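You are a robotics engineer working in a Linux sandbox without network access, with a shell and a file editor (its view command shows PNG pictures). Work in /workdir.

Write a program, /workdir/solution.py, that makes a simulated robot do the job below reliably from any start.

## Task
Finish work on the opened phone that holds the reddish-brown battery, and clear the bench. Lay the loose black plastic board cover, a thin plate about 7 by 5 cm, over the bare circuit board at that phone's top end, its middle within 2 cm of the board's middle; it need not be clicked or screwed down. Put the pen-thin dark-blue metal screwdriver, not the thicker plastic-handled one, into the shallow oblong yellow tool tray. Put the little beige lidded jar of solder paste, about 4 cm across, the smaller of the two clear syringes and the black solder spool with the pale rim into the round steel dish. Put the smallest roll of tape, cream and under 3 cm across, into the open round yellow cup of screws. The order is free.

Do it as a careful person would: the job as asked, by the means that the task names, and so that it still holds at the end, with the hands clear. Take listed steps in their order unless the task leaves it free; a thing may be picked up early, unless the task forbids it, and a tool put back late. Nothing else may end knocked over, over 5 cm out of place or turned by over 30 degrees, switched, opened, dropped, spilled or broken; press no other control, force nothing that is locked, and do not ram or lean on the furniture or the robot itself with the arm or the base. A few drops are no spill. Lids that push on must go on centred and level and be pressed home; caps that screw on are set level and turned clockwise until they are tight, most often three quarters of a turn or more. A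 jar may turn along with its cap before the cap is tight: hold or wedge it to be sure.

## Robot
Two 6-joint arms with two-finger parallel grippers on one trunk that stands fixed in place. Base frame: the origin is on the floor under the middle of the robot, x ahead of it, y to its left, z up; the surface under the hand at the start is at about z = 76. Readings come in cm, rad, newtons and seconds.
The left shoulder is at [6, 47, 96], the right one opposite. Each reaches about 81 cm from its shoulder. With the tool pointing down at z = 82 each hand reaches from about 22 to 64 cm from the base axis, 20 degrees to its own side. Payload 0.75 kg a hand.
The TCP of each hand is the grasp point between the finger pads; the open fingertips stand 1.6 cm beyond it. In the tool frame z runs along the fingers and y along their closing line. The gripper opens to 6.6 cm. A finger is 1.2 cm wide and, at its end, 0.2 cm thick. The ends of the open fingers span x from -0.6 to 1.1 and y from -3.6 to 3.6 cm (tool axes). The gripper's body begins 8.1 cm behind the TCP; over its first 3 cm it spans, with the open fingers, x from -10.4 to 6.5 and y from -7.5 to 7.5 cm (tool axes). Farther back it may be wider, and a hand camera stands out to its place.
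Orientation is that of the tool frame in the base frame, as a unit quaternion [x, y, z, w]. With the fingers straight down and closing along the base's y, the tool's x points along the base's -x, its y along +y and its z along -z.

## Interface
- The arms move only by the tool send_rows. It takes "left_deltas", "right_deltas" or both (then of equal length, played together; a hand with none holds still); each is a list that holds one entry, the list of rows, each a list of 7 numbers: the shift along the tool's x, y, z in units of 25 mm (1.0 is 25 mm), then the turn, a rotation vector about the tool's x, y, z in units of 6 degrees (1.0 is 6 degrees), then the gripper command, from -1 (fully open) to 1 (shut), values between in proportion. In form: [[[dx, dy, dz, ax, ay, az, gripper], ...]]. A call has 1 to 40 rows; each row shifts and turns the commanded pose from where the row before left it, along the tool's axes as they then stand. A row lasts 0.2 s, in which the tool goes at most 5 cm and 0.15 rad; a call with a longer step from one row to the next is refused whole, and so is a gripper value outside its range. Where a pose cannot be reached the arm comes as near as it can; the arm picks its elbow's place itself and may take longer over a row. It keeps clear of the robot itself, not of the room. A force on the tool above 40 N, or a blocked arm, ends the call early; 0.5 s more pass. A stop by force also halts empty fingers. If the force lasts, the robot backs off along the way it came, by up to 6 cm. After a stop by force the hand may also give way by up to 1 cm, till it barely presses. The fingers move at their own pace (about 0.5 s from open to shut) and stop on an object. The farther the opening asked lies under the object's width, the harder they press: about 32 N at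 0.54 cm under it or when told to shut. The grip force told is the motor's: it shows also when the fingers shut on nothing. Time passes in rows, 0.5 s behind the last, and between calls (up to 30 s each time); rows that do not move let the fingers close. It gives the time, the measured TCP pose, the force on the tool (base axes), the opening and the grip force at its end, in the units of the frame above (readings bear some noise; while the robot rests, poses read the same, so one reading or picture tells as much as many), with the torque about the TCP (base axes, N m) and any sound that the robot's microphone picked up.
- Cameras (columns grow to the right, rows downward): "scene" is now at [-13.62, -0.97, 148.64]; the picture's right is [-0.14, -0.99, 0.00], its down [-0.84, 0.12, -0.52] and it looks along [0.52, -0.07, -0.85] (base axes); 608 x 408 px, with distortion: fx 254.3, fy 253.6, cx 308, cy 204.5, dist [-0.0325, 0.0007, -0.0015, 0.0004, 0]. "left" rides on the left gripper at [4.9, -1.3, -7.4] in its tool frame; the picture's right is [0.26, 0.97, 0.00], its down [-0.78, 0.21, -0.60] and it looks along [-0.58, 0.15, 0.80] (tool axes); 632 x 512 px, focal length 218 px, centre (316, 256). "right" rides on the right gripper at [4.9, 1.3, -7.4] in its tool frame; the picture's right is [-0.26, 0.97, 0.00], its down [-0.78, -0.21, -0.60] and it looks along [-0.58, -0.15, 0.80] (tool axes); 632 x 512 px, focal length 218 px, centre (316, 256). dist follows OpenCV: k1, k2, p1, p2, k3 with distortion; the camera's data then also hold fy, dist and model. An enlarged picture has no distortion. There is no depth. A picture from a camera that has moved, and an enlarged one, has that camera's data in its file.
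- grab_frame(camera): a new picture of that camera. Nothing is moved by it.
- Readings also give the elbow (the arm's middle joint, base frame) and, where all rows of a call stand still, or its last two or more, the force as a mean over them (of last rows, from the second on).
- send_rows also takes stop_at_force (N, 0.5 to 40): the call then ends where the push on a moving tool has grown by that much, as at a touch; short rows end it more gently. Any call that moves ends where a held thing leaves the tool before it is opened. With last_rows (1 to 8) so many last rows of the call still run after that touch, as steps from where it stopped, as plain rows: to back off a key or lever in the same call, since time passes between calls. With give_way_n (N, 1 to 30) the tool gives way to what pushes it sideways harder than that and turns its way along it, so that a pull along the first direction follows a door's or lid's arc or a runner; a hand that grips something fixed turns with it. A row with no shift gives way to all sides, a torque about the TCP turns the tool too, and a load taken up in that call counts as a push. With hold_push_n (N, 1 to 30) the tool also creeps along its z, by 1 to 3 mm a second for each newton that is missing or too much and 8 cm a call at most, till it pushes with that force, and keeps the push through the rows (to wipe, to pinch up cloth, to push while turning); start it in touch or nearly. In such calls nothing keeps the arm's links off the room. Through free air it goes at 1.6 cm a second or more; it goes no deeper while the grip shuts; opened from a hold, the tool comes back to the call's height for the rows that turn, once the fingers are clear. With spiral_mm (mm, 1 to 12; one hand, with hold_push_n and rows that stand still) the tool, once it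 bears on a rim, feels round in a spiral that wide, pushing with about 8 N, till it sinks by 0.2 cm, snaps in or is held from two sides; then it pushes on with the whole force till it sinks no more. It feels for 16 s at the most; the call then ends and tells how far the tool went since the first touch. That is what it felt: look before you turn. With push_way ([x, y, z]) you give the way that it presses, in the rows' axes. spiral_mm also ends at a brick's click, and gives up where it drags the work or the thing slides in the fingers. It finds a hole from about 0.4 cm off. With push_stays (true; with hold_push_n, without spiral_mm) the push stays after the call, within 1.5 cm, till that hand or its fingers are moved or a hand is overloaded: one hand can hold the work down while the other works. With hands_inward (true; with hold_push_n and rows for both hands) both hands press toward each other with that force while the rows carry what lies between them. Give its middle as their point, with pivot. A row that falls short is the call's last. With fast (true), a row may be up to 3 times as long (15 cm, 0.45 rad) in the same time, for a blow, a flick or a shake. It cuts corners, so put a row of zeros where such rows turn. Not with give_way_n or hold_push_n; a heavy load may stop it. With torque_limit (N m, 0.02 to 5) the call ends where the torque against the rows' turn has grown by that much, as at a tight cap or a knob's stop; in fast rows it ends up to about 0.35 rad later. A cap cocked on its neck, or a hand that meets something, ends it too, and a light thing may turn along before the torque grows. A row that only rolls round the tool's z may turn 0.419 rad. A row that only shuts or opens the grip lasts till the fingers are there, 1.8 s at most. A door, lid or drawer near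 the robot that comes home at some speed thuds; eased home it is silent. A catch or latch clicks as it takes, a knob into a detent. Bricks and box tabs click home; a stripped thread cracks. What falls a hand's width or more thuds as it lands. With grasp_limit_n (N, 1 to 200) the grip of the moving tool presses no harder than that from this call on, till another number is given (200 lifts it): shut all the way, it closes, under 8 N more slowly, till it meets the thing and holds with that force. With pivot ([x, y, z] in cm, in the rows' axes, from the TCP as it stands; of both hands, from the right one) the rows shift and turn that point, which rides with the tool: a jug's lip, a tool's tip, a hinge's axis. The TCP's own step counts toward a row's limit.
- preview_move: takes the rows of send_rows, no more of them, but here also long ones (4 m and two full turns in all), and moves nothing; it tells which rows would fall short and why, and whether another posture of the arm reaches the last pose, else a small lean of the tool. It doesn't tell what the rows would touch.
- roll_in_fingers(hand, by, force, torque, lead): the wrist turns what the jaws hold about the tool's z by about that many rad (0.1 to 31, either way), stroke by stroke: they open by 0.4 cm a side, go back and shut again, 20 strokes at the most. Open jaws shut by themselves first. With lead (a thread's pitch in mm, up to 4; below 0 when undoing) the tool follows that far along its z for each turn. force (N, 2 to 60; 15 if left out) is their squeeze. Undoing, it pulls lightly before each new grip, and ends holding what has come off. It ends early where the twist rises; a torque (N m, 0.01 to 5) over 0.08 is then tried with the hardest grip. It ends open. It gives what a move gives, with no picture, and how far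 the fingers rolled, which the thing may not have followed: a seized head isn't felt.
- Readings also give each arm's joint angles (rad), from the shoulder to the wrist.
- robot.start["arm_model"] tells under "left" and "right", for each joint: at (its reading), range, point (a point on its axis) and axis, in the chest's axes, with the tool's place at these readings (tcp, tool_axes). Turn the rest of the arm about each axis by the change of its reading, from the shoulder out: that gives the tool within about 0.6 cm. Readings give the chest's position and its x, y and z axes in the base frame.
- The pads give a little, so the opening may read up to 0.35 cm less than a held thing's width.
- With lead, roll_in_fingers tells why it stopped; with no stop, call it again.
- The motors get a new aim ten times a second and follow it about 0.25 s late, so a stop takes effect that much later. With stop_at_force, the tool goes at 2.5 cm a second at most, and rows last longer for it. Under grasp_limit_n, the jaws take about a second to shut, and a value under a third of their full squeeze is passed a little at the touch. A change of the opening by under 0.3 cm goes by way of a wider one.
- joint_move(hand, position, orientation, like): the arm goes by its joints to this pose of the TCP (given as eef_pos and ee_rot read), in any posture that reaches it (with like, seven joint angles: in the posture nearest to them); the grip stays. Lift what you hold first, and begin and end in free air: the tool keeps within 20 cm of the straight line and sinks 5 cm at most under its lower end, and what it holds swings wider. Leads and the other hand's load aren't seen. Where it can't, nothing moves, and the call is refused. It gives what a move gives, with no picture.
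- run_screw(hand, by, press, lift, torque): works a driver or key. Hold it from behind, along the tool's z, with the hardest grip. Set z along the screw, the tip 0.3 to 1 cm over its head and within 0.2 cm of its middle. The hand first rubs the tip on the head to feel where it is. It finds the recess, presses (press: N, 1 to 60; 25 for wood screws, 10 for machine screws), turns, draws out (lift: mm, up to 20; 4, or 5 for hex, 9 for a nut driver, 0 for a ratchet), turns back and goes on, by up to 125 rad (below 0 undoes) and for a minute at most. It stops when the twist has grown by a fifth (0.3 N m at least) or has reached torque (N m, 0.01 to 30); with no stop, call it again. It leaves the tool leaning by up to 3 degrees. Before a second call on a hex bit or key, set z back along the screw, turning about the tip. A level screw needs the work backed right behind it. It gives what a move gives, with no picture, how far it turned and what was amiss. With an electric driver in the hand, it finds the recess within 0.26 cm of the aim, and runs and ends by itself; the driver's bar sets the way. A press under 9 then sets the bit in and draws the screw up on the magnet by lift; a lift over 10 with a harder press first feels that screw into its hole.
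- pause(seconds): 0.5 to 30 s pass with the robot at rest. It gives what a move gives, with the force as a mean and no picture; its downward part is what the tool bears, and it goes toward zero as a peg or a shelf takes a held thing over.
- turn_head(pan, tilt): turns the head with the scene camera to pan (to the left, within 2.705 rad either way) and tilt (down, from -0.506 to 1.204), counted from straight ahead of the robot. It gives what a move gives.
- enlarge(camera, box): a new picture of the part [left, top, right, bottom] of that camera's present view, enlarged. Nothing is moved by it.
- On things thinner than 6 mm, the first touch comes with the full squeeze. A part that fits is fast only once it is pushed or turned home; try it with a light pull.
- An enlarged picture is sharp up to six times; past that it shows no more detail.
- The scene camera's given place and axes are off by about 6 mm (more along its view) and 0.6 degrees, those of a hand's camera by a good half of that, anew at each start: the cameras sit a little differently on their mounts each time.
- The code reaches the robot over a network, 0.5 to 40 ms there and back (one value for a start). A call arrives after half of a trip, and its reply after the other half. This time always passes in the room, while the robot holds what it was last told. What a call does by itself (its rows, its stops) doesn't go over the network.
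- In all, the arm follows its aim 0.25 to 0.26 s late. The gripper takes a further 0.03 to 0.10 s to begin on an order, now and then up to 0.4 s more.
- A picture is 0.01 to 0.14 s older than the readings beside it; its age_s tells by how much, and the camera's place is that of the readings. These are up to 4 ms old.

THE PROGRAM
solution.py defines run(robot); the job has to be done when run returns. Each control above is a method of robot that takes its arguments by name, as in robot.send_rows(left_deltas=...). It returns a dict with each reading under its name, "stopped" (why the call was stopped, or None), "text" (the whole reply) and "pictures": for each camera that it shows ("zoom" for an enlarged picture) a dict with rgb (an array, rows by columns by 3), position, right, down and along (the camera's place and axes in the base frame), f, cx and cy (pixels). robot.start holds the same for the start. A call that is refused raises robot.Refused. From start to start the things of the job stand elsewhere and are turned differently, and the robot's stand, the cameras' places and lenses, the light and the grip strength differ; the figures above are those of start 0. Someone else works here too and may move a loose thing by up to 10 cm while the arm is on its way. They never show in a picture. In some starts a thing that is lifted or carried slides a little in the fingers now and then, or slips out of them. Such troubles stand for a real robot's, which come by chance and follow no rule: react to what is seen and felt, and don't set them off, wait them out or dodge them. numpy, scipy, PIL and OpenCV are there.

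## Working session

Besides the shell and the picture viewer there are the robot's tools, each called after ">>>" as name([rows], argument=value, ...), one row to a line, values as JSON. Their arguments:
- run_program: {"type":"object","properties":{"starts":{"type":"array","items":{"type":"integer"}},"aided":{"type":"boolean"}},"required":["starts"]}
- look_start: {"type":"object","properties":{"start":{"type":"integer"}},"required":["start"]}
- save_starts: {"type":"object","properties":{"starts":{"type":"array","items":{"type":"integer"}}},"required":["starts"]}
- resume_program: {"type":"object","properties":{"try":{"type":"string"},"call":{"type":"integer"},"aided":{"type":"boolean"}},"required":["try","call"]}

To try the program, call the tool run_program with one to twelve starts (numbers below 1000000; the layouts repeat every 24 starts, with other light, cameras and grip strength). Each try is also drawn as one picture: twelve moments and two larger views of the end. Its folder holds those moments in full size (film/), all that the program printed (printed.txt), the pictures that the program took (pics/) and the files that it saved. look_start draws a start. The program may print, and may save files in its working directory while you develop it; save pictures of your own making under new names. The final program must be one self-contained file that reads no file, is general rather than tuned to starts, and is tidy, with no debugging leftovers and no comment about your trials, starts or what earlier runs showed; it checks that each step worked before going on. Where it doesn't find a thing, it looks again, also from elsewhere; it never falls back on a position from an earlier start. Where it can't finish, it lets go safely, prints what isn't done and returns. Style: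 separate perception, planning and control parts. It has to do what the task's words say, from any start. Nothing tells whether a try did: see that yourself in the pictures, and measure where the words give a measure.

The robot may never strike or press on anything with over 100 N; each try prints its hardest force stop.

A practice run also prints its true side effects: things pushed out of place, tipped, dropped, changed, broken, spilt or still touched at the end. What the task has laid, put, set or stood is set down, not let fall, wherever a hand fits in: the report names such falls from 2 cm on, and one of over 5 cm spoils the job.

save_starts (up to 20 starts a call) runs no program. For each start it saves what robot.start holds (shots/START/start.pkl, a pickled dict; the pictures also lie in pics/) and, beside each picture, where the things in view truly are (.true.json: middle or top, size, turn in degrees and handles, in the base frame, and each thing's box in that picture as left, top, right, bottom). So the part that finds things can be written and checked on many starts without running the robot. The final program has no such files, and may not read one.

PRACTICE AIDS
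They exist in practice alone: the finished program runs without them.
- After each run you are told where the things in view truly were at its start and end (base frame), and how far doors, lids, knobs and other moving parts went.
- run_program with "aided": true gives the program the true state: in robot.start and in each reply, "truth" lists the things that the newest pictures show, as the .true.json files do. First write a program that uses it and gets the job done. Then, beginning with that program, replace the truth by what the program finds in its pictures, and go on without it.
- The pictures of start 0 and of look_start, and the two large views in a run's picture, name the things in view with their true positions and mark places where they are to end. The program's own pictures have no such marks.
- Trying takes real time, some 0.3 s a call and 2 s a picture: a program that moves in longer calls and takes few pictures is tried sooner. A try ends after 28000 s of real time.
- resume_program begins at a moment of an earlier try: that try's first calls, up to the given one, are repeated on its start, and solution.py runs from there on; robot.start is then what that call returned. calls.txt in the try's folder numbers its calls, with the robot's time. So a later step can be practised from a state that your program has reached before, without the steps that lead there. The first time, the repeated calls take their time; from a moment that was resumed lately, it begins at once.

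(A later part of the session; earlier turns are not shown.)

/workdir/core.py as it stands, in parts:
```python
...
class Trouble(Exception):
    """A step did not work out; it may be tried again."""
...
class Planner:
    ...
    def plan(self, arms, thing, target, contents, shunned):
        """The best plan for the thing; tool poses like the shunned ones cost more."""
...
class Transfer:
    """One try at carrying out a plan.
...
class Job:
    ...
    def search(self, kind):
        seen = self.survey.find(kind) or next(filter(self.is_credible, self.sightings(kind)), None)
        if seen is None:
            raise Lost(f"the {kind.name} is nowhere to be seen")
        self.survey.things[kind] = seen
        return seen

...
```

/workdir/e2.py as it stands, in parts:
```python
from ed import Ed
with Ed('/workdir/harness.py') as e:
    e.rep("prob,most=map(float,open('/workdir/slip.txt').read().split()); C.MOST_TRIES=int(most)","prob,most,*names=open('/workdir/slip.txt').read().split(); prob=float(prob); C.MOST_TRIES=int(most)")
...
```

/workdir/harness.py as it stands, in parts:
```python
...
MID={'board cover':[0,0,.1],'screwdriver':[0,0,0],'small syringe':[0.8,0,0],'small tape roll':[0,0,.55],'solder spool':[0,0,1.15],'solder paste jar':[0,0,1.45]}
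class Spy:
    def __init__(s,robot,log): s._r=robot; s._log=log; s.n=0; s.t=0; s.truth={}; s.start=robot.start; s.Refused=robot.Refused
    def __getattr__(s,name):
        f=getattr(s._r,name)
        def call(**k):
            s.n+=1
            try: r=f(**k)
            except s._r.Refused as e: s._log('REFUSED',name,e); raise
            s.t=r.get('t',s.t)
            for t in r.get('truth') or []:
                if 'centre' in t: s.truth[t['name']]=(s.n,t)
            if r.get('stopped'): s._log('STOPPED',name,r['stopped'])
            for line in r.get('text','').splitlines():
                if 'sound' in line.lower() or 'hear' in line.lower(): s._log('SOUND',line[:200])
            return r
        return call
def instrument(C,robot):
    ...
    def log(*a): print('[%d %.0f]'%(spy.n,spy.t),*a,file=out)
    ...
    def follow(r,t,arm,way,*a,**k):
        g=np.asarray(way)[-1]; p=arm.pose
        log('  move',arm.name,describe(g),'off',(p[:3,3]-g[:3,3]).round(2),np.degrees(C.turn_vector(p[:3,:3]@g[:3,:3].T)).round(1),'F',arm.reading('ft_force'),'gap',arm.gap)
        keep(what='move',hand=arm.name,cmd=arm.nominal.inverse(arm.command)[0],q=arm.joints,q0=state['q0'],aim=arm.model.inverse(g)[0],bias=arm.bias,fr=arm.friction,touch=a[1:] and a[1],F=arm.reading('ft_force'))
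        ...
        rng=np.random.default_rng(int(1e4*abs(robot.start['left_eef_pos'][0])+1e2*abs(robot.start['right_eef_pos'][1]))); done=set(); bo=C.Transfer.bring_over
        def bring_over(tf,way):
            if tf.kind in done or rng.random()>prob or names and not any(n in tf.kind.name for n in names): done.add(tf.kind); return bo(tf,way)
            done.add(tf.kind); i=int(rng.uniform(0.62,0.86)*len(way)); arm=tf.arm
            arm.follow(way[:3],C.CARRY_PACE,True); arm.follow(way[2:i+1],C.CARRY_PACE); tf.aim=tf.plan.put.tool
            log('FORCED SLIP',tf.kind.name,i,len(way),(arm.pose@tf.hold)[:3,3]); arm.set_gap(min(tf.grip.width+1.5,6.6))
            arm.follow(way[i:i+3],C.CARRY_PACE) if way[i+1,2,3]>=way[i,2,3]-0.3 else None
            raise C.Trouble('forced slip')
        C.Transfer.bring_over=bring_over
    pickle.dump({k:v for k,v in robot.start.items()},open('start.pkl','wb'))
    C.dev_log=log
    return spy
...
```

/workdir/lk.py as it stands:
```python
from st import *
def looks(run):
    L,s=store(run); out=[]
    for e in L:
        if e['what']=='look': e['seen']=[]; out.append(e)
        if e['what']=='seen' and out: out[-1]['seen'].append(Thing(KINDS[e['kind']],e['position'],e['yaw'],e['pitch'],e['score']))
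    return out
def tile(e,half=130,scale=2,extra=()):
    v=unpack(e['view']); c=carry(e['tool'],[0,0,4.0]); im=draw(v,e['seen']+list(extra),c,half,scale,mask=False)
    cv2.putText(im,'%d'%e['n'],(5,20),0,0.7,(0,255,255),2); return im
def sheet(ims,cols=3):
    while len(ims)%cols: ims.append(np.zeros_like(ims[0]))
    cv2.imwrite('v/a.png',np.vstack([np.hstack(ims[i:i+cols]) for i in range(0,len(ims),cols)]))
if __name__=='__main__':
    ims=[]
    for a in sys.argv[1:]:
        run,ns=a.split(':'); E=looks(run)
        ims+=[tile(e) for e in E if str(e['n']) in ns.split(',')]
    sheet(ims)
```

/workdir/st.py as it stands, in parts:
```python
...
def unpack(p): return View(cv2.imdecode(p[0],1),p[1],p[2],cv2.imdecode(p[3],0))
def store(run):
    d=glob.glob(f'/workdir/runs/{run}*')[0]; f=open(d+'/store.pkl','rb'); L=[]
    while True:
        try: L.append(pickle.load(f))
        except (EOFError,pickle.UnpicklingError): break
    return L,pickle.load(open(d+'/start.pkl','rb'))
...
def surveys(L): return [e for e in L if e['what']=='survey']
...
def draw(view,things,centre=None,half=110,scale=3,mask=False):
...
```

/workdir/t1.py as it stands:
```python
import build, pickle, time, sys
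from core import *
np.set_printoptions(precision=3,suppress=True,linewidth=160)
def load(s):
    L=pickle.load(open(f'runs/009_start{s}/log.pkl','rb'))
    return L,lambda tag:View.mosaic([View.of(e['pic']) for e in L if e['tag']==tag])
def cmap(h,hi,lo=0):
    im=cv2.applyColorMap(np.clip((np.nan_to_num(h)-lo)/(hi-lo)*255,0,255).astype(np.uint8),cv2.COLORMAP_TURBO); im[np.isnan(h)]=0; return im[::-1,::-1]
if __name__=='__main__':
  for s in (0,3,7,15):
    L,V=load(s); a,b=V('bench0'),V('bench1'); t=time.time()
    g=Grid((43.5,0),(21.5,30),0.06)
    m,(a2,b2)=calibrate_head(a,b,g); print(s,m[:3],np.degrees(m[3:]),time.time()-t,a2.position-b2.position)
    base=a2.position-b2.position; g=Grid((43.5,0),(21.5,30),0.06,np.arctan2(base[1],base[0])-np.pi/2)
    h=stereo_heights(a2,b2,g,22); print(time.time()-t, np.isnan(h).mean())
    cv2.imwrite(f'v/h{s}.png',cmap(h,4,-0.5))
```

```bash
cd /workdir && cat st.py t59.py t57.py | head -90; sed -n 204,226p runs/034_start151/log.txt | cut -c1-220
```

```text
from t1 import *
import glob
def unpack(p): return View(cv2.imdecode(p[0],1),p[1],p[2],cv2.imdecode(p[3],0))
def store(run):
    d=glob.glob(f'/workdir/runs/{run}*')[0]; f=open(d+'/store.pkl','rb'); L=[]
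    while True:
        try: L.append(pickle.load(f))
        except (EOFError,pickle.UnpicklingError): break
    return L,pickle.load(open(d+'/start.pkl','rb'))
def show(im,g=.7): return (255*(im/255.)**g).astype(np.uint8)[...,::-1].copy()
def surveys(L): return [e for e in L if e['what']=='survey']
def top(e,c=(41,4),h=(19,25),step=0.05,z=76.5):
    return show(unpack(e['views'][0]).top_view(Grid(c,h,step),z)[0][::-1,::-1])
KINDS={k.name:k for k in (COVER,SCREWDRIVER,SYRINGE,TAPE,SPOOL,JAR,PHONE,TRAY,DISH,CUP)}
def draw(view,things,centre=None,half=110,scale=3,mask=False):
    im=show(view.rgb)
    if mask: im[view.free==0]//=2
    if centre is None: o=np.zeros(2); crop=im
    else:
        c=view.project(centre); o=np.rint(c-half); M=np.float32([[1,0,-o[0]],[0,1,-o[1]]]); crop=cv2.warpAffine(im,M,(2*half,2*half))
    crop=cv2.resize(crop,None,fx=scale,fy=scale,interpolation=cv2.INTER_CUBIC)
    for t,col in zip(things,[(0,255,0),(0,0,255),(255,0,255),(255,255,0)]):
        if t is None: continue
        P=view.project(t.outlines(np.zeros((1,6)),view.position)[0])
        for a,b in np.rint(((P-o+.5)*scale-.5)*16).astype(int): cv2.line(crop,tuple(a),tuple(b),col,1,cv2.LINE_AA,4)
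    return crop
from st import *
from lk import sheet
ims=[]
for a in sys.argv[1:]:
    run,i=a.split(':'); L,s=store(run); S=surveys(L); first=Survey(*[unpack(v) for v in S[0]['views']]); e=S[int(i)-1]; sv=Survey(*[unpack(v) for v in e['views']],first)
    t=e['truth']['small tape roll']; c=np.array(t['centre']); X=sv.sightings(TAPE)
    print(a,c,t['yaw'],t['tilt'],[(x.kind is TAPE,x.position.round(2),round(np.degrees(x.yaw)),round(np.degrees(x.pitch)),round(float(x.score),2)) for x in X])
    print([(x.position[:2].round(1),round(np.degrees(x.yaw)),round(float(x.score),2)) for x in sv.finder.by_colour(TAPE_ON_EDGE)])
    ims+=[draw(unpack(v),X[:1],c,50,3) for v in e['views']]
sheet(ims,4)
from st import *
for run in sys.argv[1:]:
    L,s=store(run); S=surveys(L); first=None; out=[]
    for e in S[:4]+S[-1:]:
        sv=Survey(*[unpack(v) for v in e['views']],first); first=first or sv
        X=sv.sightings(TAPE); t=e['truth'].get('small tape roll')
        out.append(' '.join('%s%s%.2f'%('E' if x.kind is TAPE_ON_EDGE else 'U','*' if t and np.linalg.norm((x.position-t['centre'])[:2])<1.5 else '',x.score) for x in X[:3]))
    print(run[:3]+run[9:],' | '.join(out))
[222 454] TROUBLE in attempt : the right arm stopped: stopped in row 13 (right hand): the held thing left the tool; the commanded pose is now the measured one
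[223 459]   move right [  3. -26. 104.] tilt 0.0->-81 xh -82.6 off [0.09 0.09 0.02] [0.8 0.3 0.2] F [-0.1, 12.5, 5.1] gap 3.91
[235 463] SURVEY 7 gain [0.71 0.76 0.84] 1.8s
[235 463]   found opened phone [38.83  5.72 76.  ] yaw 324.9 pitch 0.0 sc 0.48 [0.48, 0.3]
[235 463]   found tool tray [ 41.71 -13.58  76.  ] yaw -0.3 pitch 0.0 sc 0.58 [0.58]
[235 463]   found steel dish [ 27.37 -11.74  76.  ] yaw 0.0 pitch 0.0 sc 0.71 [0.71]
[235 463]   found screw cup [41.13 18.7  76.  ] yaw 0.0 pitch 0.0 sc 0.27 [0.27, 0.18]
[235 463]   found screwdriver [ 41.59 -13.72  77.28] yaw 35.6 pitch 0.0 sc 0.54 [0.54, 0.4]
[235 463]   found small tape roll [41.56 19.07 76.63] yaw -1.1 pitch 5.3 sc 0.79 [0.79]
[235 463]   found board cover [34.98 -0.12 76.49] yaw 81.3 pitch 6.3 sc 0.50 [0.5]
[235 463]   found small syringe NONE []
[235 463]   found solder paste jar NONE [0.26]
[235 463]   found solder spool [54.91 -4.57 76.  ] yaw 0.0 pitch 0.0 sc 0.81 [0.81]
[235 463] ATTEMPT solder paste jar 2 rss 385 peak 518
[235 463]   UNSURE solder paste jar [21.3   4.49 77.12] yaw -0.8 pitch -30.2 sc 0.26
[235 463] PLAN solder paste jar right costs 0.17 0.66 pick [22.39  2.94 79.84] tilt 33.7->124 xh -44.7 put [ 27.13 -13.64  79.42] tilt 10.0->-96 xh -96.0 [-0.3  -2.4   0.15] 8.1s
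[236 494]   grip right (4.9,) -> 4.92 0.2 [  3.07 -26.18 103.93] tilt 0.6->106 xh -82.3 F [-1.4, 1.2, -2.3]
[237 500]   move right [22.38  2.94 84.84] tilt 33.7->124 xh -44.7 off [-0.18  0.04  0.25] [-0.1 -0.2  0. ] F [4.4, 4.5, 5.2] gap 4.92
[238 500]   look right  None jump 0.07 0.2 res 0.01 0.1 at [22.19  2.94 85.04] tilt 33.4->124 xh -44.5 0.8s
[238 500]   confirm None | from solder paste jar [21.3   4.49 77.12] yaw -0.8 pitch -30.2 sc 0.26  0.0s
[239 503]   move right [22.19  2.94 90.04] tilt 33.4->124 xh -44.5 off [-0.21 -0.21 -0.57] [-1.   0.4  0.5] F [-2.4, -3.0, -8.8] gap 4.92
[240 503]   look right  None jump 0.04 0.0 res 0.03 0.0 at [22.01  2.7  89.46] tilt 32.8->126 xh -44.8 1.2s
[240 503] TROUBLE in run : the solder paste jar is no longer where it was
```

```bash
cd /workdir && cat lk.py | head -20; cat > t60.py <<'E'
from st import *
from lk import sheet
# crops round a true thing in the surveys and looks of a run
run,name=sys.argv[1:3]; idx=[int(i) for i in sys.argv[3:]]
L,s=store(run); S=surveys(L); ims=[]
for i in idx:
    e=S[i-1]; t=e['truth'].get(name); print(i,t)
    for v in e['views']: ims.append(draw(unpack(v),[],np.array(t['centre']),50,3))
sheet(ims,4)
E
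python3 t60.py 034_start151 "solder paste jar" 1 7
```

```text
from st import *
def looks(run):
    L,s=store(run); out=[]
    for e in L:
        if e['what']=='look': e['seen']=[]; out.append(e)
        if e['what']=='seen' and out: out[-1]['seen'].append(Thing(KINDS[e['kind']],e['position'],e['yaw'],e['pitch'],e['score']))
    return out
def tile(e,half=130,scale=2,extra=()):
    v=unpack(e['view']); c=carry(e['tool'],[0,0,4.0]); im=draw(v,e['seen']+list(extra),c,half,scale,mask=False)
    cv2.putText(im,'%d'%e['n'],(5,20),0,0.7,(0,255,255),2); return im
def sheet(ims,cols=3):
    while len(ims)%cols: ims.append(np.zeros_like(ims[0]))
    cv2.imwrite('v/a.png',np.vstack([np.hstack(ims[i:i+cols]) for i in range(0,len(ims),cols)]))
if __name__=='__main__':
    ims=[]
    for a in sys.argv[1:]:
        run,ns=a.split(':'); E=looks(run)
        ims+=[tile(e) for e in E if str(e['n']) in ns.split(',')]
    sheet(ims)
1 {'name': 'solder paste jar', 'centre': [26.5, 7.0, 77.4], 'size': [3.1, 3.1, 2.9], 'yaw': -90.0, 'tilt': 0, 'foot_top_z': [76.0, 78.9]}
7 {'name': 'solder paste jar', 'centre': [24.5, 2.0, 77.6], 'size': [3.1, 3.1, 2.9], 'yaw': -122.0, 'tilt': 84, 'foot_top_z': [75.7, 79.6]}
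```

View /workdir/v/a.png

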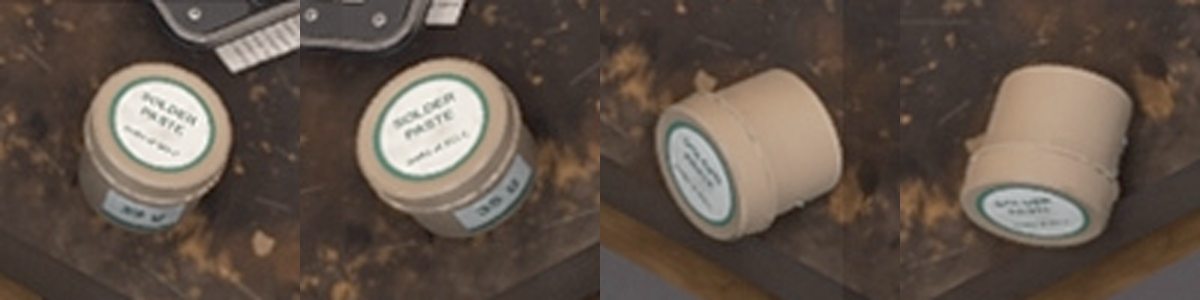

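```bash
cd /workdir && python3 - <<'E'
import glob,re,numpy as np
R={}
for d in sorted(glob.glob('runs/0[12]*')+glob.glob('runs/034*')):
    try: lines=open(d+'/log.txt').read().splitlines()
    except: continue
    kind=None;force=None
    for l in lines:
        m=re.search(r'ATTEMPT (.*?) \d',l)
        if m: kind=m.group(1)
        m=re.search(r'grip \w+ \(0, (\d+)\) -> (\S+) (\S+)',l)
        if m and float(m.group(2))>0.3: force=(int(m.group(1)),float(m.group(3)))
        m=re.search(r'inhand true \[(.*?)\] expected \[(.*?)\] (\S+) (\S+)',l)
        if m: R.setdefault(kind,[]).append((d[5:],force,np.array(m.group(1).split(),float)-np.array(m.group(2).split(),float),m.group(4)))
        m=re.search(r'STOPPED.*row (\d+).*left the tool',l)
        if m: print(d[5:],kind,force,'row',m.group(1))
for k,v in R.items():
    E=np.array([x[2] for x in v]); med=np.median(E,0); print(k,len(v),med.round(2),(1.48*np.median(abs(E-med),0)).round(2))
    for x in v:
        if abs(x[2][2]-med[2])>0.4 or (k!='solder spool' and abs(x[2][0]-med[0])>0.6): print('    ',x[0],x[1],(x[2]-med).round(2),x[3])
E
```

```text
013_start1 small tape roll (10, 7.9) row 25
013_start3 screwdriver (15, 18.2) row 10
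015_start41 solder paste jar (15, 12.9) row 2
018_start49 board cover (12, 10.0) row 14
018_start51 solder spool (15, 14.4) row 22
018_start54 board cover (12, 11.3) row 15
018_start54 screwdriver (15, 24.6) row 10
019_start56 board cover (12, 9.6) row 5
019_start57 board cover (12, 10.1) row 13
019_start75 board cover (12, 9.2) row 9
020_start66 solder spool (15, 13.2) row 5
022_start49 board cover (28, 26.4) row 14
023_start69 board cover (20, 17.4) row 15
023_start72 solder spool (15, 13.3) row 10
023_start99 board cover (20, 17.4) row 10
023_start99 solder paste jar (15, 13.2) row 11
025_start51 board cover (32, 30.8) row 13
027_start111 board cover (32, 27.6) row 13
029_start91 small tape roll (32, 33.0) row 30
034_start151 board cover (32, 21.5) row 12
034_start151 board cover (32, 20.4) row 5
034_start151 solder paste jar (32, 20.7) row 13
034_start167 board cover (32, 33.2) row 13
board cover 72 [-0.11 -0.04 -0.04] [0.13 0.09 0.06]
screwdriver 66 [ 0.16 -0.04  0.02] [0.08 0.09 0.06]
small tape roll 77 [-0.08  0.    0.06] [0.1  0.07 0.12]
     013_start1 (10, 0.4) [ 20.65 -11.96  -6.93] 0
     013_start1 (10, 0.0) [ 20.17 -12.39  -6.81] 0
     015_start43 (10, 9.7) [-0.07  0.03  0.52] 18
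     019_start58 (10, 9.8) [ 0.13  0.09 -0.42] 14
     019_start61 (10, 9.4) [ 0.21  0.05 -0.42] 29
     024_start99 (10, 7.7) [0.12 0.01 0.45] 24
small syringe 53 [ 0.13 -0.02  0.15] [0.12 0.06 0.07]
solder spool 51 [-0.37  0.6  -0.16] [0.15 0.12 0.12]
     018_start55 (15, 16.6) [-0.23 -1.16 -0.45] 1
     020_start63 (15, 15.3) [ 0.89 -0.06 -0.46] 2
     027_start117 (32, 30.9) [ 0.69 -1.18 -0.63] 42
     034_start127 (32, 23.0) [ 0.08 -1.25 -0.43] 0
     034_start151 (32, 20.3) [ 0.09 -1.16 -0.49] 7
     034_start152 (32, 33.0) [-0.08 -1.16 -0.52] 3
solder paste jar 47 [-0.04  0.01  0.04] [0.07 0.06 0.04]
```

```bash
cd /workdir && python3 - <<'E'
s=open('harness.py').read()
a=s.index("        def bring_over(tf,way):"); b=s.index("        C.Transfer.bring_over=bring_over")
s=s[:a]+'''        def bring_over(tf,way):
            if tf.kind.name in done or rng.random()>prob or names and not any(n in tf.kind.name for n in names): done.add(tf.kind.name); return bo(tf,way)
            done.add(tf.kind.name); i=int(rng.uniform(*SLIP_RANGE.get(tf.kind.name,(0.2,0.9)))*len(way)); arm=tf.arm
            arm.follow(way[:3],C.CARRY_PACE,True); tf.aim=tf.plan.put.tool
            log('FORCED SLIP',tf.kind.name,i,len(way),(way[i]@tf.hold)[:3,3]); spy.drop=(3,1-2*(tf.grip.width+0.5)/6.6)
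            arm.follow(way[2:i+3],C.CARRY_PACE)
            raise C.Trouble('forced slip')
'''+s[b:]
s=s.replace("            s.n+=1\n","""            s.n+=1
            if getattr(s,'drop') and name=='send_rows':
                rows=(k.get('left_deltas') or k.get('right_deltas'))[0]
                for row in rows[-s.drop[0]-3:]: row[6]=s.drop[1]
                s.drop=None
""").replace("s.n=0; s.t=0;","s.n=0; s.drop=None; s.t=0;").replace("class Spy:","SLIP_RANGE={'solder paste jar':(0.35,0.8),'solder spool':(0.2,0.9)}\nclass Spy:")
open('harness.py','w').write(s)
E
echo "1.0 1 jar spool" > slip.txt; echo "jar spool" > only.txt
```

```text
(no output)
```

>>> run_program(starts=[48,49,50,51,52,53,54,55], aided=true)

```text
start 48: the program ran to its end; ended at 153 s after 104 calls; force stops 0; side effects: solder spool was let fall 3 cm into its place; picture: runs/035_start48/film.png
truly, at the start (base frame, cm): board cover middle [30.0, 4.0, 76.1], turned -90.0 degrees; opened phone middle [38.8, 10.8, 76.4], turned -125.0 degrees; solder paste jar middle [26.5, 12.0, 77.4], turned -90.0 degrees; steel dish middle [27.8, -6.1, 77.8], turned -167.0 degrees; precision screwdriver middle [40.2, 0.4, 76.5], turned 68.0 degrees; tool tray middle [41.8, -8.6, 76.7], turned -90.0 degrees; solder spool middle [54.6, 0.9, 77.5], turned -90.0 degrees; small tape roll middle [36.4, 0.4, 76.5], turned -89.0 degrees; screw cup middle [41.2, 23.7, 77.7], turned -90.0 degrees; earbud wire middle [36.9, 30.0, 110.2]; earbud middle [37.0, 29.8, 104.9], turned -92.0 degrees; neckband pod middle [33.1, 31.1, 102.9], turned 138.0 degrees; neckband pod middle [36.8, 30.0, 117.2], turned -180.0 degrees; neckband earphones middle [34.2, 30.7, 118.6]; charging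 cable middle [40.8, 34.0, 104.4]; charging cable middle [47.0, 31.3, 109.8]
truly, at the end (base frame, cm): board cover middle [30.0, 4.0, 76.1], turned -90.0 degrees; opened phone middle [38.8, 10.8, 76.4], turned -125.0 degrees; steel dish middle [27.8, -6.1, 77.8], turned -167.0 degrees; precision screwdriver middle [40.2, 0.4, 76.5], turned 68.0 degrees; tool tray middle [41.8, -8.6, 76.7], turned -90.0 degrees; small syringe middle [50.2, 1.0, 76.8], turned -73.0 degrees; solder spool middle [46.0, 0.4, 77.9], turned -74.0 degrees; small tape roll middle [36.4, 0.4, 76.5], turned -89.0 degrees; screw cup middle [41.2, 23.7, 77.7], turned -90.0 degrees; neckband pod middle [33.1, 31.1, 102.9], turned 138.0 degrees; earbud middle [37.0, 29.8, 104.9], turned -92.0 degrees; earbud wire middle [36.9, 30.0, 110.2]; neckband earphones middle [34.2, 30.7, 118.6]; neckband pod middle [36.8, 30.0, 117.2], turned -180.0 degrees; iron cord middle [26.2, -21.3, 75.6]; charging cable middle [40.8, 34.0, 104.4]
truly, parts that move: heat dial turns from -110 (shut) to 110 (open) degrees: -110 at the start, -110 to -110 on the way, -110 at the end; syringe plunger slides from 0 (shut) to 25 (open) mm: -0 at the start, -0 to -0 on the way, -0 at the end
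Not done: the solder paste jar to the steel dish (forced slip).
Not done: the solder spool to the steel dish (forced slip).
[1, 1]

start 49: the program ran to its end; ended at 157 s after 107 calls; force stops 0; side effects: solder spool was let fall 2 cm into its place; picture: runs/035_start49/film.png
truly, at the start (base frame, cm): board cover middle [30.0, 4.0, 76.1], turned -90.0 degrees; opened phone middle [38.8, 10.8, 76.4], turned -125.0 degrees; solder paste jar middle [26.5, 12.0, 77.4], turned -90.0 degrees; steel dish middle [28.0, -8.9, 77.8], turned -173.0 degrees; precision screwdriver middle [40.2, 0.4, 76.5], turned 68.0 degrees; tool tray middle [41.8, -8.6, 76.7], turned -90.0 degrees; solder spool middle [54.6, 0.9, 77.5], turned -90.0 degrees; small tape roll middle [36.4, 0.4, 76.5], turned -89.0 degrees; screw cup middle [41.2, 23.7, 77.7], turned -90.0 degrees; earbud wire middle [36.9, 30.0, 110.2]; earbud middle [37.0, 29.8, 104.9], turned -92.0 degrees; neckband pod middle [36.8, 30.0, 117.2], turned -180.0 degrees; neckband pod middle [33.1, 31.1, 102.9], turned 138.0 degrees; neckband earphones middle [34.2, 30.7, 118.6]; charging cable middle [40.8, 34.0, 104.4]; charging cable middle [47.0, 31.3, 109.8]
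truly, at the end (base frame, cm): board cover middle [30.0, 4.0, 76.1], turned -90.0 degrees; opened phone middle [38.8, 10.8, 76.4], turned -125.0 degrees; solder paste jar middle [26.4, 7.4, 77.5], turned -87.0 degrees; steel dish middle [28.0, -8.9, 77.8], turned -173.0 degrees; precision screwdriver middle [40.2, 0.4, 76.5], turned 68.0 degrees; tool tray middle [41.8, -8.6, 76.7], turned -90.0 degrees; small syringe middle [47.3, 2.8, 76.6], turned 84.0 degrees; solder spool middle [52.7, -0.5, 77.5], turned -78.0 degrees; small tape roll middle [36.4, 0.4, 76.5], turned -89.0 degrees; screw cup middle [41.2, 23.7, 77.7], turned -90.0 degrees; neckband pod middle [33.1, 31.1, 102.9], turned 138.0 degrees; earbud middle [37.0, 29.8, 104.9], turned -92.0 degrees; neckband earphones middle [34.2, 30.7, 118.6]; earbud wire middle [36.9, 30.0, 110.2]; iron cord middle [26.2, -21.3, 75.6]; soldering iron middle [31.2, -38.4, 78.6], turned -110.0 degrees
truly, parts that move: heat dial turns from -110 (shut) to 110 (open) degrees: -110 at the start, -110 to -110 on the way, -110 at the end; station power switch turns from 12 (shut) to -12 (open) degrees: 12 at the start, 12 to 12 on the way, 12 at the end; syringe plunger slides from 0 (shut) to 25 (open) mm: -0 at the start, -0 to -0 on the way, -0 at the end
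Not done: the solder paste jar to the steel dish (forced slip).
Not done: the solder spool to the steel dish (forced slip).
[1, 1]

start 50: the program ran to its end; ended at 154 s after 105 calls; force stops 0; side effects: solder spool was let fall 3 cm into its place; picture: runs/035_start50/film.png
truly, at the start (base frame, cm): board cover middle [30.0, 4.0, 76.1], turned -90.0 degrees; opened phone middle [38.8, 10.8, 76.4], turned -125.0 degrees; solder paste jar middle [26.5, 12.0, 77.4], turned -90.0 degrees; steel dish middle [27.8, -5.7, 77.8], turned 94.0 degrees; precision screwdriver middle [40.2, 0.4, 76.5], turned 68.0 degrees; tool tray middle [41.8, -8.6, 76.7], turned -90.0 degrees; small syringe middle [50.8, 0.3, 77.5], turned -88.0 degrees; solder spool middle [54.6, 0.9, 77.5], turned -90.0 degrees; small tape roll middle [36.4, 0.4, 76.5], turned -89.0 degrees; screw cup middle [41.2, 23.7, 77.7], turned -90.0 degrees; earbud middle [37.0, 29.8, 104.9], turned -92.0 degrees; neckband pod middle [33.1, 31.1, 102.9], turned 138.0 degrees; earbud wire middle [36.9, 30.0, 110.2]; charging cable middle [40.8, 34.0, 104.4]; charging cable middle [47.1, 32.2, 107.0]; charging cable middle [47.9, 33.1, 104.8]
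truly, at the end (base frame, cm): board cover middle [30.0, 4.0, 76.1], turned -90.0 degrees; opened phone middle [38.8, 10.8, 76.4], turned -125.0 degrees; solder paste jar middle [26.4, 6.2, 77.5], turned -86.0 degrees; steel dish middle [27.8, -5.7, 77.8], turned 94.0 degrees; precision screwdriver middle [40.2, 0.4, 76.5], turned 68.0 degrees; tool tray middle [41.8, -8.6, 76.7], turned -90.0 degrees; small syringe middle [50.5, 0.6, 76.4], turned -82.0 degrees; solder spool middle [52.8, -1.3, 77.5], turned -82.0 degrees; small tape roll middle [36.4, 0.4, 76.5], turned -89.0 degrees; screw cup middle [41.2, 23.7, 77.7], turned -90.0 degrees; neckband pod middle [33.1, 31.1, 102.9], turned 138.0 degrees; earbud middle [37.0, 29.8, 104.9], turned -92.0 degrees; earbud wire middle [36.9, 30.0, 110.2]; neckband earphones middle [34.2, 30.7, 118.6]; neckband pod middle [36.8, 30.0, 117.2], turned -180.0 degrees; iron cord middle [26.2, -21.3, 75.6]
truly, parts that move: syringe plunger slides from 0 (shut) to 25 (open) mm: -0 at the start, -0 to -0 on the way, -0 at the end
Not done: the solder paste jar to the steel dish (forced slip).
Not done: the solder spool to the steel dish (the right arm stopped: stopped in row 9 (right hand): the held thing left the tool; the commanded pose is now the measured one).
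[1, 1]

start 51: the program ran to its end; ended at 151 s after 103 calls; force stops 0; side effects: solder spool was let fall 3 cm into its place; picture: runs/035_start51/film.png
truly, at the start (base frame, cm): board cover middle [30.0, -6.0, 76.1], turned -90.0 degrees; opened phone middle [38.8, 0.8, 76.4], turned -125.0 degrees; solder paste jar middle [26.5, 2.0, 77.4], turned -90.0 degrees; steel dish middle [27.2, -15.4, 77.8], turned 0.0 degrees; precision screwdriver middle [40.2, -9.6, 76.5], turned 68.0 degrees; tool tray middle [41.8, -18.6, 76.7], turned -90.0 degrees; small syringe middle [50.7, -9.7, 77.5], turned -88.0 degrees; solder spool middle [54.6, -9.1, 77.5], turned -90.0 degrees; small tape roll middle [36.4, -9.7, 76.5], turned -89.0 degrees; screw cup middle [41.2, 13.7, 77.7], turned -90.0 degrees; neckband pod middle [33.1, 21.0, 102.9], turned 138.0 degrees; earbud middle [37.0, 19.8, 104.9], turned -92.0 degrees; charging cable middle [40.8, 24.0, 104.4]; neckband pod middle [36.8, 20.0, 117.2], turned -180.0 degrees; neckband earphones middle [34.2, 20.7, 118.6]; lid middle [39.2, -25.7, 80.5], turned 75.0 degrees
truly, at the end (base frame, cm): board cover middle [30.0, -6.0, 76.1], turned -90.0 degrees; opened phone middle [38.8, 0.8, 76.4], turned -125.0 degrees; solder paste jar middle [26.3, -1.0, 77.4], turned -91.0 degrees; steel dish middle [27.2, -15.4, 77.8], turned 0.0 degrees; precision screwdriver middle [40.2, -9.6, 76.5], turned 68.0 degrees; tool tray middle [41.8, -18.6, 76.7], turned -90.0 degrees; solder spool middle [50.2, -10.6, 78.3], turned -80.0 degrees; small tape roll middle [36.4, -9.7, 76.5], turned -89.0 degrees; screw cup middle [41.2, 13.7, 77.7], turned -90.0 degrees; neckband pod middle [33.1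, 21.0, 102.9], turned 138.0 degrees; earbud middle [37.0, 19.8, 104.9], turned -92.0 degrees; neckband earphones middle [34.2, 20.7, 118.6]; earbud wire middle [36.9, 20.0, 110.2]; neckband pod middle [36.8, 20.0, 117.2], turned -180.0 degrees; iron cord middle [26.2, -31.4, 75.6]; charging cable middle [40.8, 24.0, 104.4]
truly, parts that move: station power switch turns from 12 (shut) to -12 (open) degrees: 12 at the start, 12 to 12 on the way, 12 at the end; heat dial turns from -110 (shut) to 110 (open) degrees: -110 at the start, -110 to -110 on the way, -110 at the end; tweezer leg turns from 0 (shut) to 2 (open) degrees: -0 at the start, -0 to -0 on the way, -0 at the end; tweezer leg turns from 0 (shut) to 2 (open) degrees: -0 at the start, -0 to -0 on the way, -0 at the end; syringe plunger slides from 0 (shut) to 25 (open) mm: -0 at the start, -0 to -0 on the way, -0 at the end
Not done: the solder paste jar to the steel dish (forced slip).
Not done: the solder spool to the steel dish (forced slip).
[1, 1]

start 52: the program ran to its end; ended at 148 s after 102 calls; force stops 0; side effects: none; picture: runs/035_start52/film.png
truly, at the start (base frame, cm): board cover middle [30.0, 4.0, 76.1], turned -90.0 degrees; opened phone middle [38.8, 10.8, 76.4], turned -125.0 degrees; solder paste jar middle [26.5, 12.0, 77.4], turned -90.0 degrees; steel dish middle [27.9, -8.0, 77.8], turned 88.0 degrees; precision screwdriver middle [40.2, 0.4, 76.5], turned 68.0 degrees; tool tray middle [41.8, -8.6, 76.7], turned -90.0 degrees; small syringe middle [50.8, 0.3, 77.5], turned -88.0 degrees; solder spool middle [54.6, 0.9, 77.5], turned -90.0 degrees; small tape roll middle [36.4, 0.3, 76.5], turned -89.0 degrees; screw cup middle [41.2, 23.7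, 77.7], turned -90.0 degrees; earbud middle [37.0, 29.8, 104.9], turned -92.0 degrees; neckband pod middle [33.1, 31.0, 102.9], turned 138.0 degrees; charging cable middle [40.8, 34.0, 104.4]; neckband pod middle [36.8, 30.0, 117.2], turned -180.0 degrees; charging cable middle [47.1, 32.2, 107.0]; neckband earphones middle [34.2, 30.7, 118.6]
truly, at the end (base frame, cm): board cover middle [30.0, 4.0, 76.1], turned -90.0 degrees; opened phone middle [38.8, 10.8, 76.4], turned -125.0 degrees; solder paste jar middle [26.2, 11.4, 77.4], turned -90.0 degrees; steel dish middle [27.9, -8.0, 77.8], turned 88.0 degrees; precision screwdriver middle [40.2, 0.4, 76.5], turned 68.0 degrees; tool tray middle [41.8, -8.6, 76.7], turned -90.0 degrees; solder spool middle [54.4, 0.6, 77.5], turned -62.0 degrees; small tape roll middle [36.4, 0.3, 76.5], turned -89.0 degrees; screw cup middle [41.2, 23.7, 77.7], turned -90.0 degrees; neckband pod middle [33.1, 31.0, 102.9], turned 138.0 degrees; earbud middle [37.0, 29.8, 104.9], turned -92.0 degrees; earbud wire middle [36.9, 30.0, 110.2]; neckband earphones middle [34.2, 30.7, 118.6]; lid middle [26.2, 11.4, 78.5], turned -90.0 degrees; iron cord middle [26.2, -21.4, 75.6]; charging cable middle [40.8, 34.0, 104.4]
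truly, parts that move: syringe plunger slides from 0 (shut) to 25 (open) mm: -0 at the start, -0 to -0 on the way, -0 at the end
Not done: the solder paste jar to the steel dish (forced slip).
Not done: the solder spool to the steel dish (the fingers got no good hold of the solder spool).
[1, 1]

start 53: the program ran to its end; ended at 156 s after 107 calls; force stops 0; side effects: none; picture: runs/035_start53/film.png
truly, at the start (base frame, cm): board cover middle [30.0, 4.0, 76.1], turned -90.0 degrees; opened phone middle [38.8, 10.8, 76.4], turned -125.0 degrees; solder paste jar middle [26.5, 12.0, 77.4], turned -90.0 degrees; steel dish middle [28.1, -6.3, 77.8], turned -177.0 degrees; precision screwdriver middle [40.2, 0.4, 76.5], turned 68.0 degrees; tool tray middle [41.8, -8.6, 76.7], turned -90.0 degrees; small syringe middle [50.8, 0.3, 77.5], turned -88.0 degrees; solder spool middle [54.6, 0.9, 77.5], turned -90.0 degrees; small tape roll middle [36.4, 0.4, 76.5], turned -89.0 degrees; screw cup middle [41.2, 23.7, 77.7], turned -90.0 degrees; neckband pod middle [33.1, 31.1, 102.9], turned 138.0 degrees; earbud middle [37.0, 29.8, 104.9], turned -92.0 degrees; earbud wire middle [36.9, 30.0, 110.2]; charging cable middle [40.8, 34.0, 104.4]; neckband earphones middle [34.2, 30.7, 118.6]; charging cable middle [47.0, 31.3, 109.8]
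truly, at the end (base frame, cm): board cover middle [30.0, 4.0, 76.1], turned -90.0 degrees; opened phone middle [38.8, 10.8, 76.4], turned -125.0 degrees; solder paste jar middle [26.6, 7.9, 77.5], turned -90.0 degrees; steel dish middle [28.1, -6.3, 77.8], turned -177.0 degrees; precision screwdriver middle [40.2, 0.4, 76.5], turned 68.0 degrees; tool tray middle [41.8, -8.6, 76.7], turned -90.0 degrees; small syringe middle [50.2, -0.2, 76.4], turned -81.0 degrees; solder spool middle [38.4, -2.0, 77.5], turned -56.0 degrees; small tape roll middle [36.4, 0.4, 76.5], turned -89.0 degrees; screw cup middle [41.2, 23.7, 77.7], turned -90.0 degrees; neckband pod middle [33.1, 31.1, 102.9], turned 138.0 degrees; earbud middle [37.0, 29.8, 104.9], turned -92.0 degrees; iron cord middle [26.2, -21.3, 75.6]; charging cable middle [40.8, 34.0, 104.4]; soldering iron middle [31.2, -38.4, 78.6], turned -110.0 degrees; lid middle [26.5, 8.0, 78.6], turned -90.0 degrees
truly, parts that move: syringe plunger slides from 0 (shut) to 25 (open) mm: -0 at the start, -0 to -0 on the way, -0 at the end
Not done: the solder paste jar to the steel dish (forced slip).
Not done: the solder spool to the steel dish (forced slip).
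[1, 1]

start 54: the program ran to its end; ended at 151 s after 105 calls; force stops 0; side effects: solder spool was let fall 3 cm into its place; picture: runs/035_start54/film.png
truly, at the start (base frame, cm): board cover middle [30.0, 4.0, 76.1], turned -90.0 degrees; opened phone middle [38.8, 10.8, 76.4], turned -125.0 degrees; solder paste jar middle [26.5, 12.0, 77.4], turned -90.0 degrees; steel dish middle [28.3, -5.7, 77.8], turned -5.0 degrees; precision screwdriver middle [40.2, 0.4, 76.5], turned 68.0 degrees; tool tray middle [41.8, -8.6, 76.7], turned -90.0 degrees; small syringe middle [50.8, 0.3, 77.5], turned -88.0 degrees; solder spool middle [54.6, 0.9, 77.5], turned -90.0 degrees; small tape roll middle [36.4, 0.3, 76.5], turned -89.0 degrees; screw cup middle [41.2, 23.7, 77.7], turned -90.0 degrees; earbud middle [37.0, 29.8, 104.9], turned -92.0 degrees; neckband pod middle [33.1, 31.0, 102.9], turned 138.0 degrees; earbud wire middle [36.9, 30.0, 110.2]; lid middle [39.2, -15.7, 80.5], turned 75.0 degrees; charging cable middle [40.8, 34.0, 104.4]; flux tub middle [39.2, -15.7, 79.4], turned 75.0 degrees
truly, at the end (base frame, cm): board cover middle [30.0, 4.0, 76.1], turned -90.0 degrees; opened phone middle [38.8, 10.8, 76.4], turned -125.0 degrees; solder paste jar middle [26.9, 10.3, 77.4], turned -88.0 degrees; steel dish middle [28.3, -5.7, 77.8], turned -5.0 degrees; precision screwdriver middle [40.2, 0.4, 76.5], turned 68.0 degrees; tool tray middle [41.8, -8.6, 76.7], turned -90.0 degrees; small syringe middle [50.8, 0.8, 76.4], turned -88.0 degrees; solder spool middle [46.4, -1.6, 78.1], turned -153.0 degrees; small tape roll middle [36.4, 0.3, 76.5], turned -89.0 degrees; screw cup middle [41.2, 23.7, 77.7], turned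 -90.0 degrees; neckband pod middle [33.1, 31.0, 102.9], turned 138.0 degrees; iron cord middle [26.2, -21.4, 75.6]; charging cable middle [40.8, 34.0, 104.4]; lid middle [26.9, 10.3, 78.5], turned -88.0 degrees; soldering iron middle [31.2, -38.4, 78.6], turned -110.0 degrees; phone plug middle [31.2, 29.6, 76.3], turned 2.0 degrees
truly, parts that move: syringe plunger slides from 0 (shut) to 25 (open) mm: -0 at the start, -0 to -0 on the way, -0 at the end
Not done: the solder paste jar to the steel dish (forced slip).
Not done: the solder spool to the steel dish (forced slip).
[1, 1]

start 55: the program ran to its end; ended at 150 s after 104 calls; force stops 0; side effects: solder spool was let fall 3 cm into its place; picture: runs/035_start55/film.png
truly, at the start (base frame, cm): board cover middle [30.0, -1.0, 76.1], turned -90.0 degrees; opened phone middle [38.8, 5.8, 76.4], turned -125.0 degrees; solder paste jar middle [26.5, 7.0, 77.4], turned -90.0 degrees; steel dish middle [27.2, -12.6, 77.8], turned -90.0 degrees; precision screwdriver middle [40.2, -4.6, 76.5], turned 68.0 degrees; tool tray middle [41.8, -13.6, 76.7], turned -90.0 degrees; small syringe middle [50.8, -4.7, 77.5], turned -88.0 degrees; solder spool middle [54.6, -4.1, 77.5], turned -90.0 degrees; small tape roll middle [36.4, -4.6, 76.5], turned -89.0 degrees; screw cup middle [41.2, 18.7, 77.7], turned -90.0 degrees; earbud middle [37.0, 24.8, 104.9], turned -92.0 degrees; neckband pod middle [33.1, 26.1, 102.9], turned 138.0 degrees; earbud wire middle [36.9, 25.0, 110.2]; charging cable middle [40.8, 29.0, 104.4]; neckband earphones middle [34.2, 25.7, 118.6]; charging cable middle [47.0, 26.3, 109.8]
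truly, at the end (base frame, cm): board cover middle [30.0, -1.0, 76.1], turned -90.0 degrees; opened phone middle [38.8, 5.8, 76.4], turned -125.0 degrees; solder paste jar middle [26.4, 2.4, 77.5], turned -90.0 degrees; steel dish middle [27.2, -12.6, 77.8], turned -90.0 degrees; precision screwdriver middle [40.2, -4.6, 76.5], turned 68.0 degrees; tool tray middle [41.8, -13.6, 76.7], turned -90.0 degrees; small syringe middle [50.3, -5.6, 76.4], turned -100.0 degrees; solder spool middle [41.9, -7.7, 77.9], turned -54.0 degrees; small tape roll middle [36.4, -4.6, 76.5], turned -89.0 degrees; screw cup middle [41.2, 18.7, 77.7], turned -90.0 degrees; neckband pod middle [33.1, 26.1, 102.9], turned 138.0 degrees; neckband earphones middle [34.2, 25.7, 118.6]; iron cord middle [26.2, -26.3, 75.6]; charging cable middle [40.8, 29.0, 104.4]; soldering iron middle [31.2, -43.4, 78.6], turned -110.0 degrees; phone plug middle [31.2, 24.6, 76.3], turned 2.0 degrees
truly, parts that move: syringe plunger slides from 0 (shut) to 25 (open) mm: -0 at the start, -0 to -0 on the way, 0 at the end
Not done: the solder paste jar to the steel dish (forced slip).
Not done: the solder spool to the steel dish (forced slip).
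[1, 1]
```

```bash
cd /workdir && cat > t61.py <<'E'
from st import *
from lk import sheet
ims=[]
for d in sorted(glob.glob('runs/%s*'%sys.argv[1])):
    L,s=store(d[5:]); S=surveys(L); e=S[-1]
    for name in ('solder paste jar','solder spool'):
        t=e['truth'].get(name); print(d[9:],name[-5:],t and (t['centre'],t['yaw'],t['tilt']))
        if t and t['tilt']>8:
            for v in e['views']: ims.append(draw(unpack(v),[],np.array(t['centre']),50,3))
sheet(ims,4)
E
python3 t61.py 035; grep -h "FORCED\|SOUND" runs/035*/log.txt | cut -c1-100; grep -n "grip.*(0, \|TROUBLE in run\|PLAN" runs/035_start52/log.txt | cut -c1-200
```

```text
start48 e jar None
start48 spool ([46.0, 0.4, 77.9], -74.0, 21)
start49 e jar ([26.4, 7.4, 77.5], -87.0, 4)
start49 spool ([52.7, -0.5, 77.5], -78.0, 0)
start50 e jar ([26.4, 6.2, 77.5], -86.0, 4)
start50 spool ([52.8, -1.3, 77.5], -82.0, 0)
start51 e jar ([26.3, -1.0, 77.4], -91.0, 0)
start51 spool ([50.2, -10.6, 78.3], -80.0, 5)
start52 e jar ([26.2, 11.4, 77.4], -90.0, 0)
start52 spool ([54.4, 0.6, 77.5], -62.0, 0)
start53 e jar ([26.6, 7.9, 77.5], -90.0, 3)
start53 spool ([38.4, -2.0, 77.5], -56.0, 0)
start54 e jar ([26.9, 10.3, 77.4], -88.0, 0)
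start54 spool ([46.4, -1.6, 78.1], -153.0, 21)
start55 e jar ([26.4, 2.4, 77.5], -90.0, 4)
start55 spool ([41.9, -7.7, 77.9], -54.0, 16)
[56 85] FORCED SLIP solder paste jar 15 20 [27.2   0.26 80.8 ]
[57 89] SOUND heard: thud, thud
[85 133] FORCED SLIP solder spool 19 34 [41.04 -1.79 80.26]
[58 89] FORCED SLIP solder paste jar 12 23 [26.9   3.34 79.6 ]
[88 137] FORCED SLIP solder spool 10 38 [50.44 -0.54 80.74]
[56 86] FORCED SLIP solder paste jar 13 20 [26.99  2.5  80.8 ]
[85 133] FORCED SLIP solder spool 27 35 [33.79 -2.61 80.8 ]
[55 84] FORCED SLIP solder paste jar 10 19 [26.44 -5.02 80.8 ]
[84 131] FORCED SLIP solder spool 14 35 [ 45.99 -10.8   80.52]
[56 85] FORCED SLIP solder paste jar 8 22 [26.61  7.14 78.06]
[56 86] FORCED SLIP solder paste jar 11 20 [27.2  4.1 80.8]
[88 136] FORCED SLIP solder spool 25 34 [35.35 -2.82 80.9 ]
[56 84] FORCED SLIP solder paste jar 9 20 [27.14  6.25 79.6 ]
[86 130] FORCED SLIP solder spool 25 54 [44.44 -3.12 80.05]
[56 85] FORCED SLIP solder paste jar 12 22 [26.7  -1.63 80.2 ]
[85 130] FORCED SLIP solder spool 21 35 [39.17 -7.8  80.26]
20:[46 48] PLAN solder paste jar right costs 0.31 3.89 pick [26.41 11.89 79.41] tilt 27.0->96 xh -84.0 put [27.48 -5.67 79.56] tilt 27.0->108 xh -72.0 [-0.3   2.4   0.15] 5.3s
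29:[55 83]   grip right (0, 32) -> 3.39 31.1 [26.3  12.07 79.4 ] tilt 27.3->96 xh -84.3 F [-2.3, -5.2, 5.3]
33:[58 88]   grip right (0, 32) -> 0.02 24.9 [26.73  5.22 82.03] tilt 27.4->100 xh -79.7 F [7.3, 15.9, -5.6]
37:[62 92] TROUBLE in run : forced slip
48:[75 102] PLAN solder spool right costs 0.93 8.94 pick [54.15 -0.06 78.66] tilt 33.0->36 xh 36.0 put [28.27 -9.28 78.81] tilt 33.0->-84 xh -84.0 [ 0.6  -2.1   0.15] 5.0s
59:[86 132]   grip right (0, 32) -> 4.47 30.8 [54.42  0.25 78.6 ] tilt 33.1->36 xh 36.2 F [-4.5, -5.8, 4.7]
63:[89 136] TROUBLE in run : the fingers got no good hold of the solder spool
```

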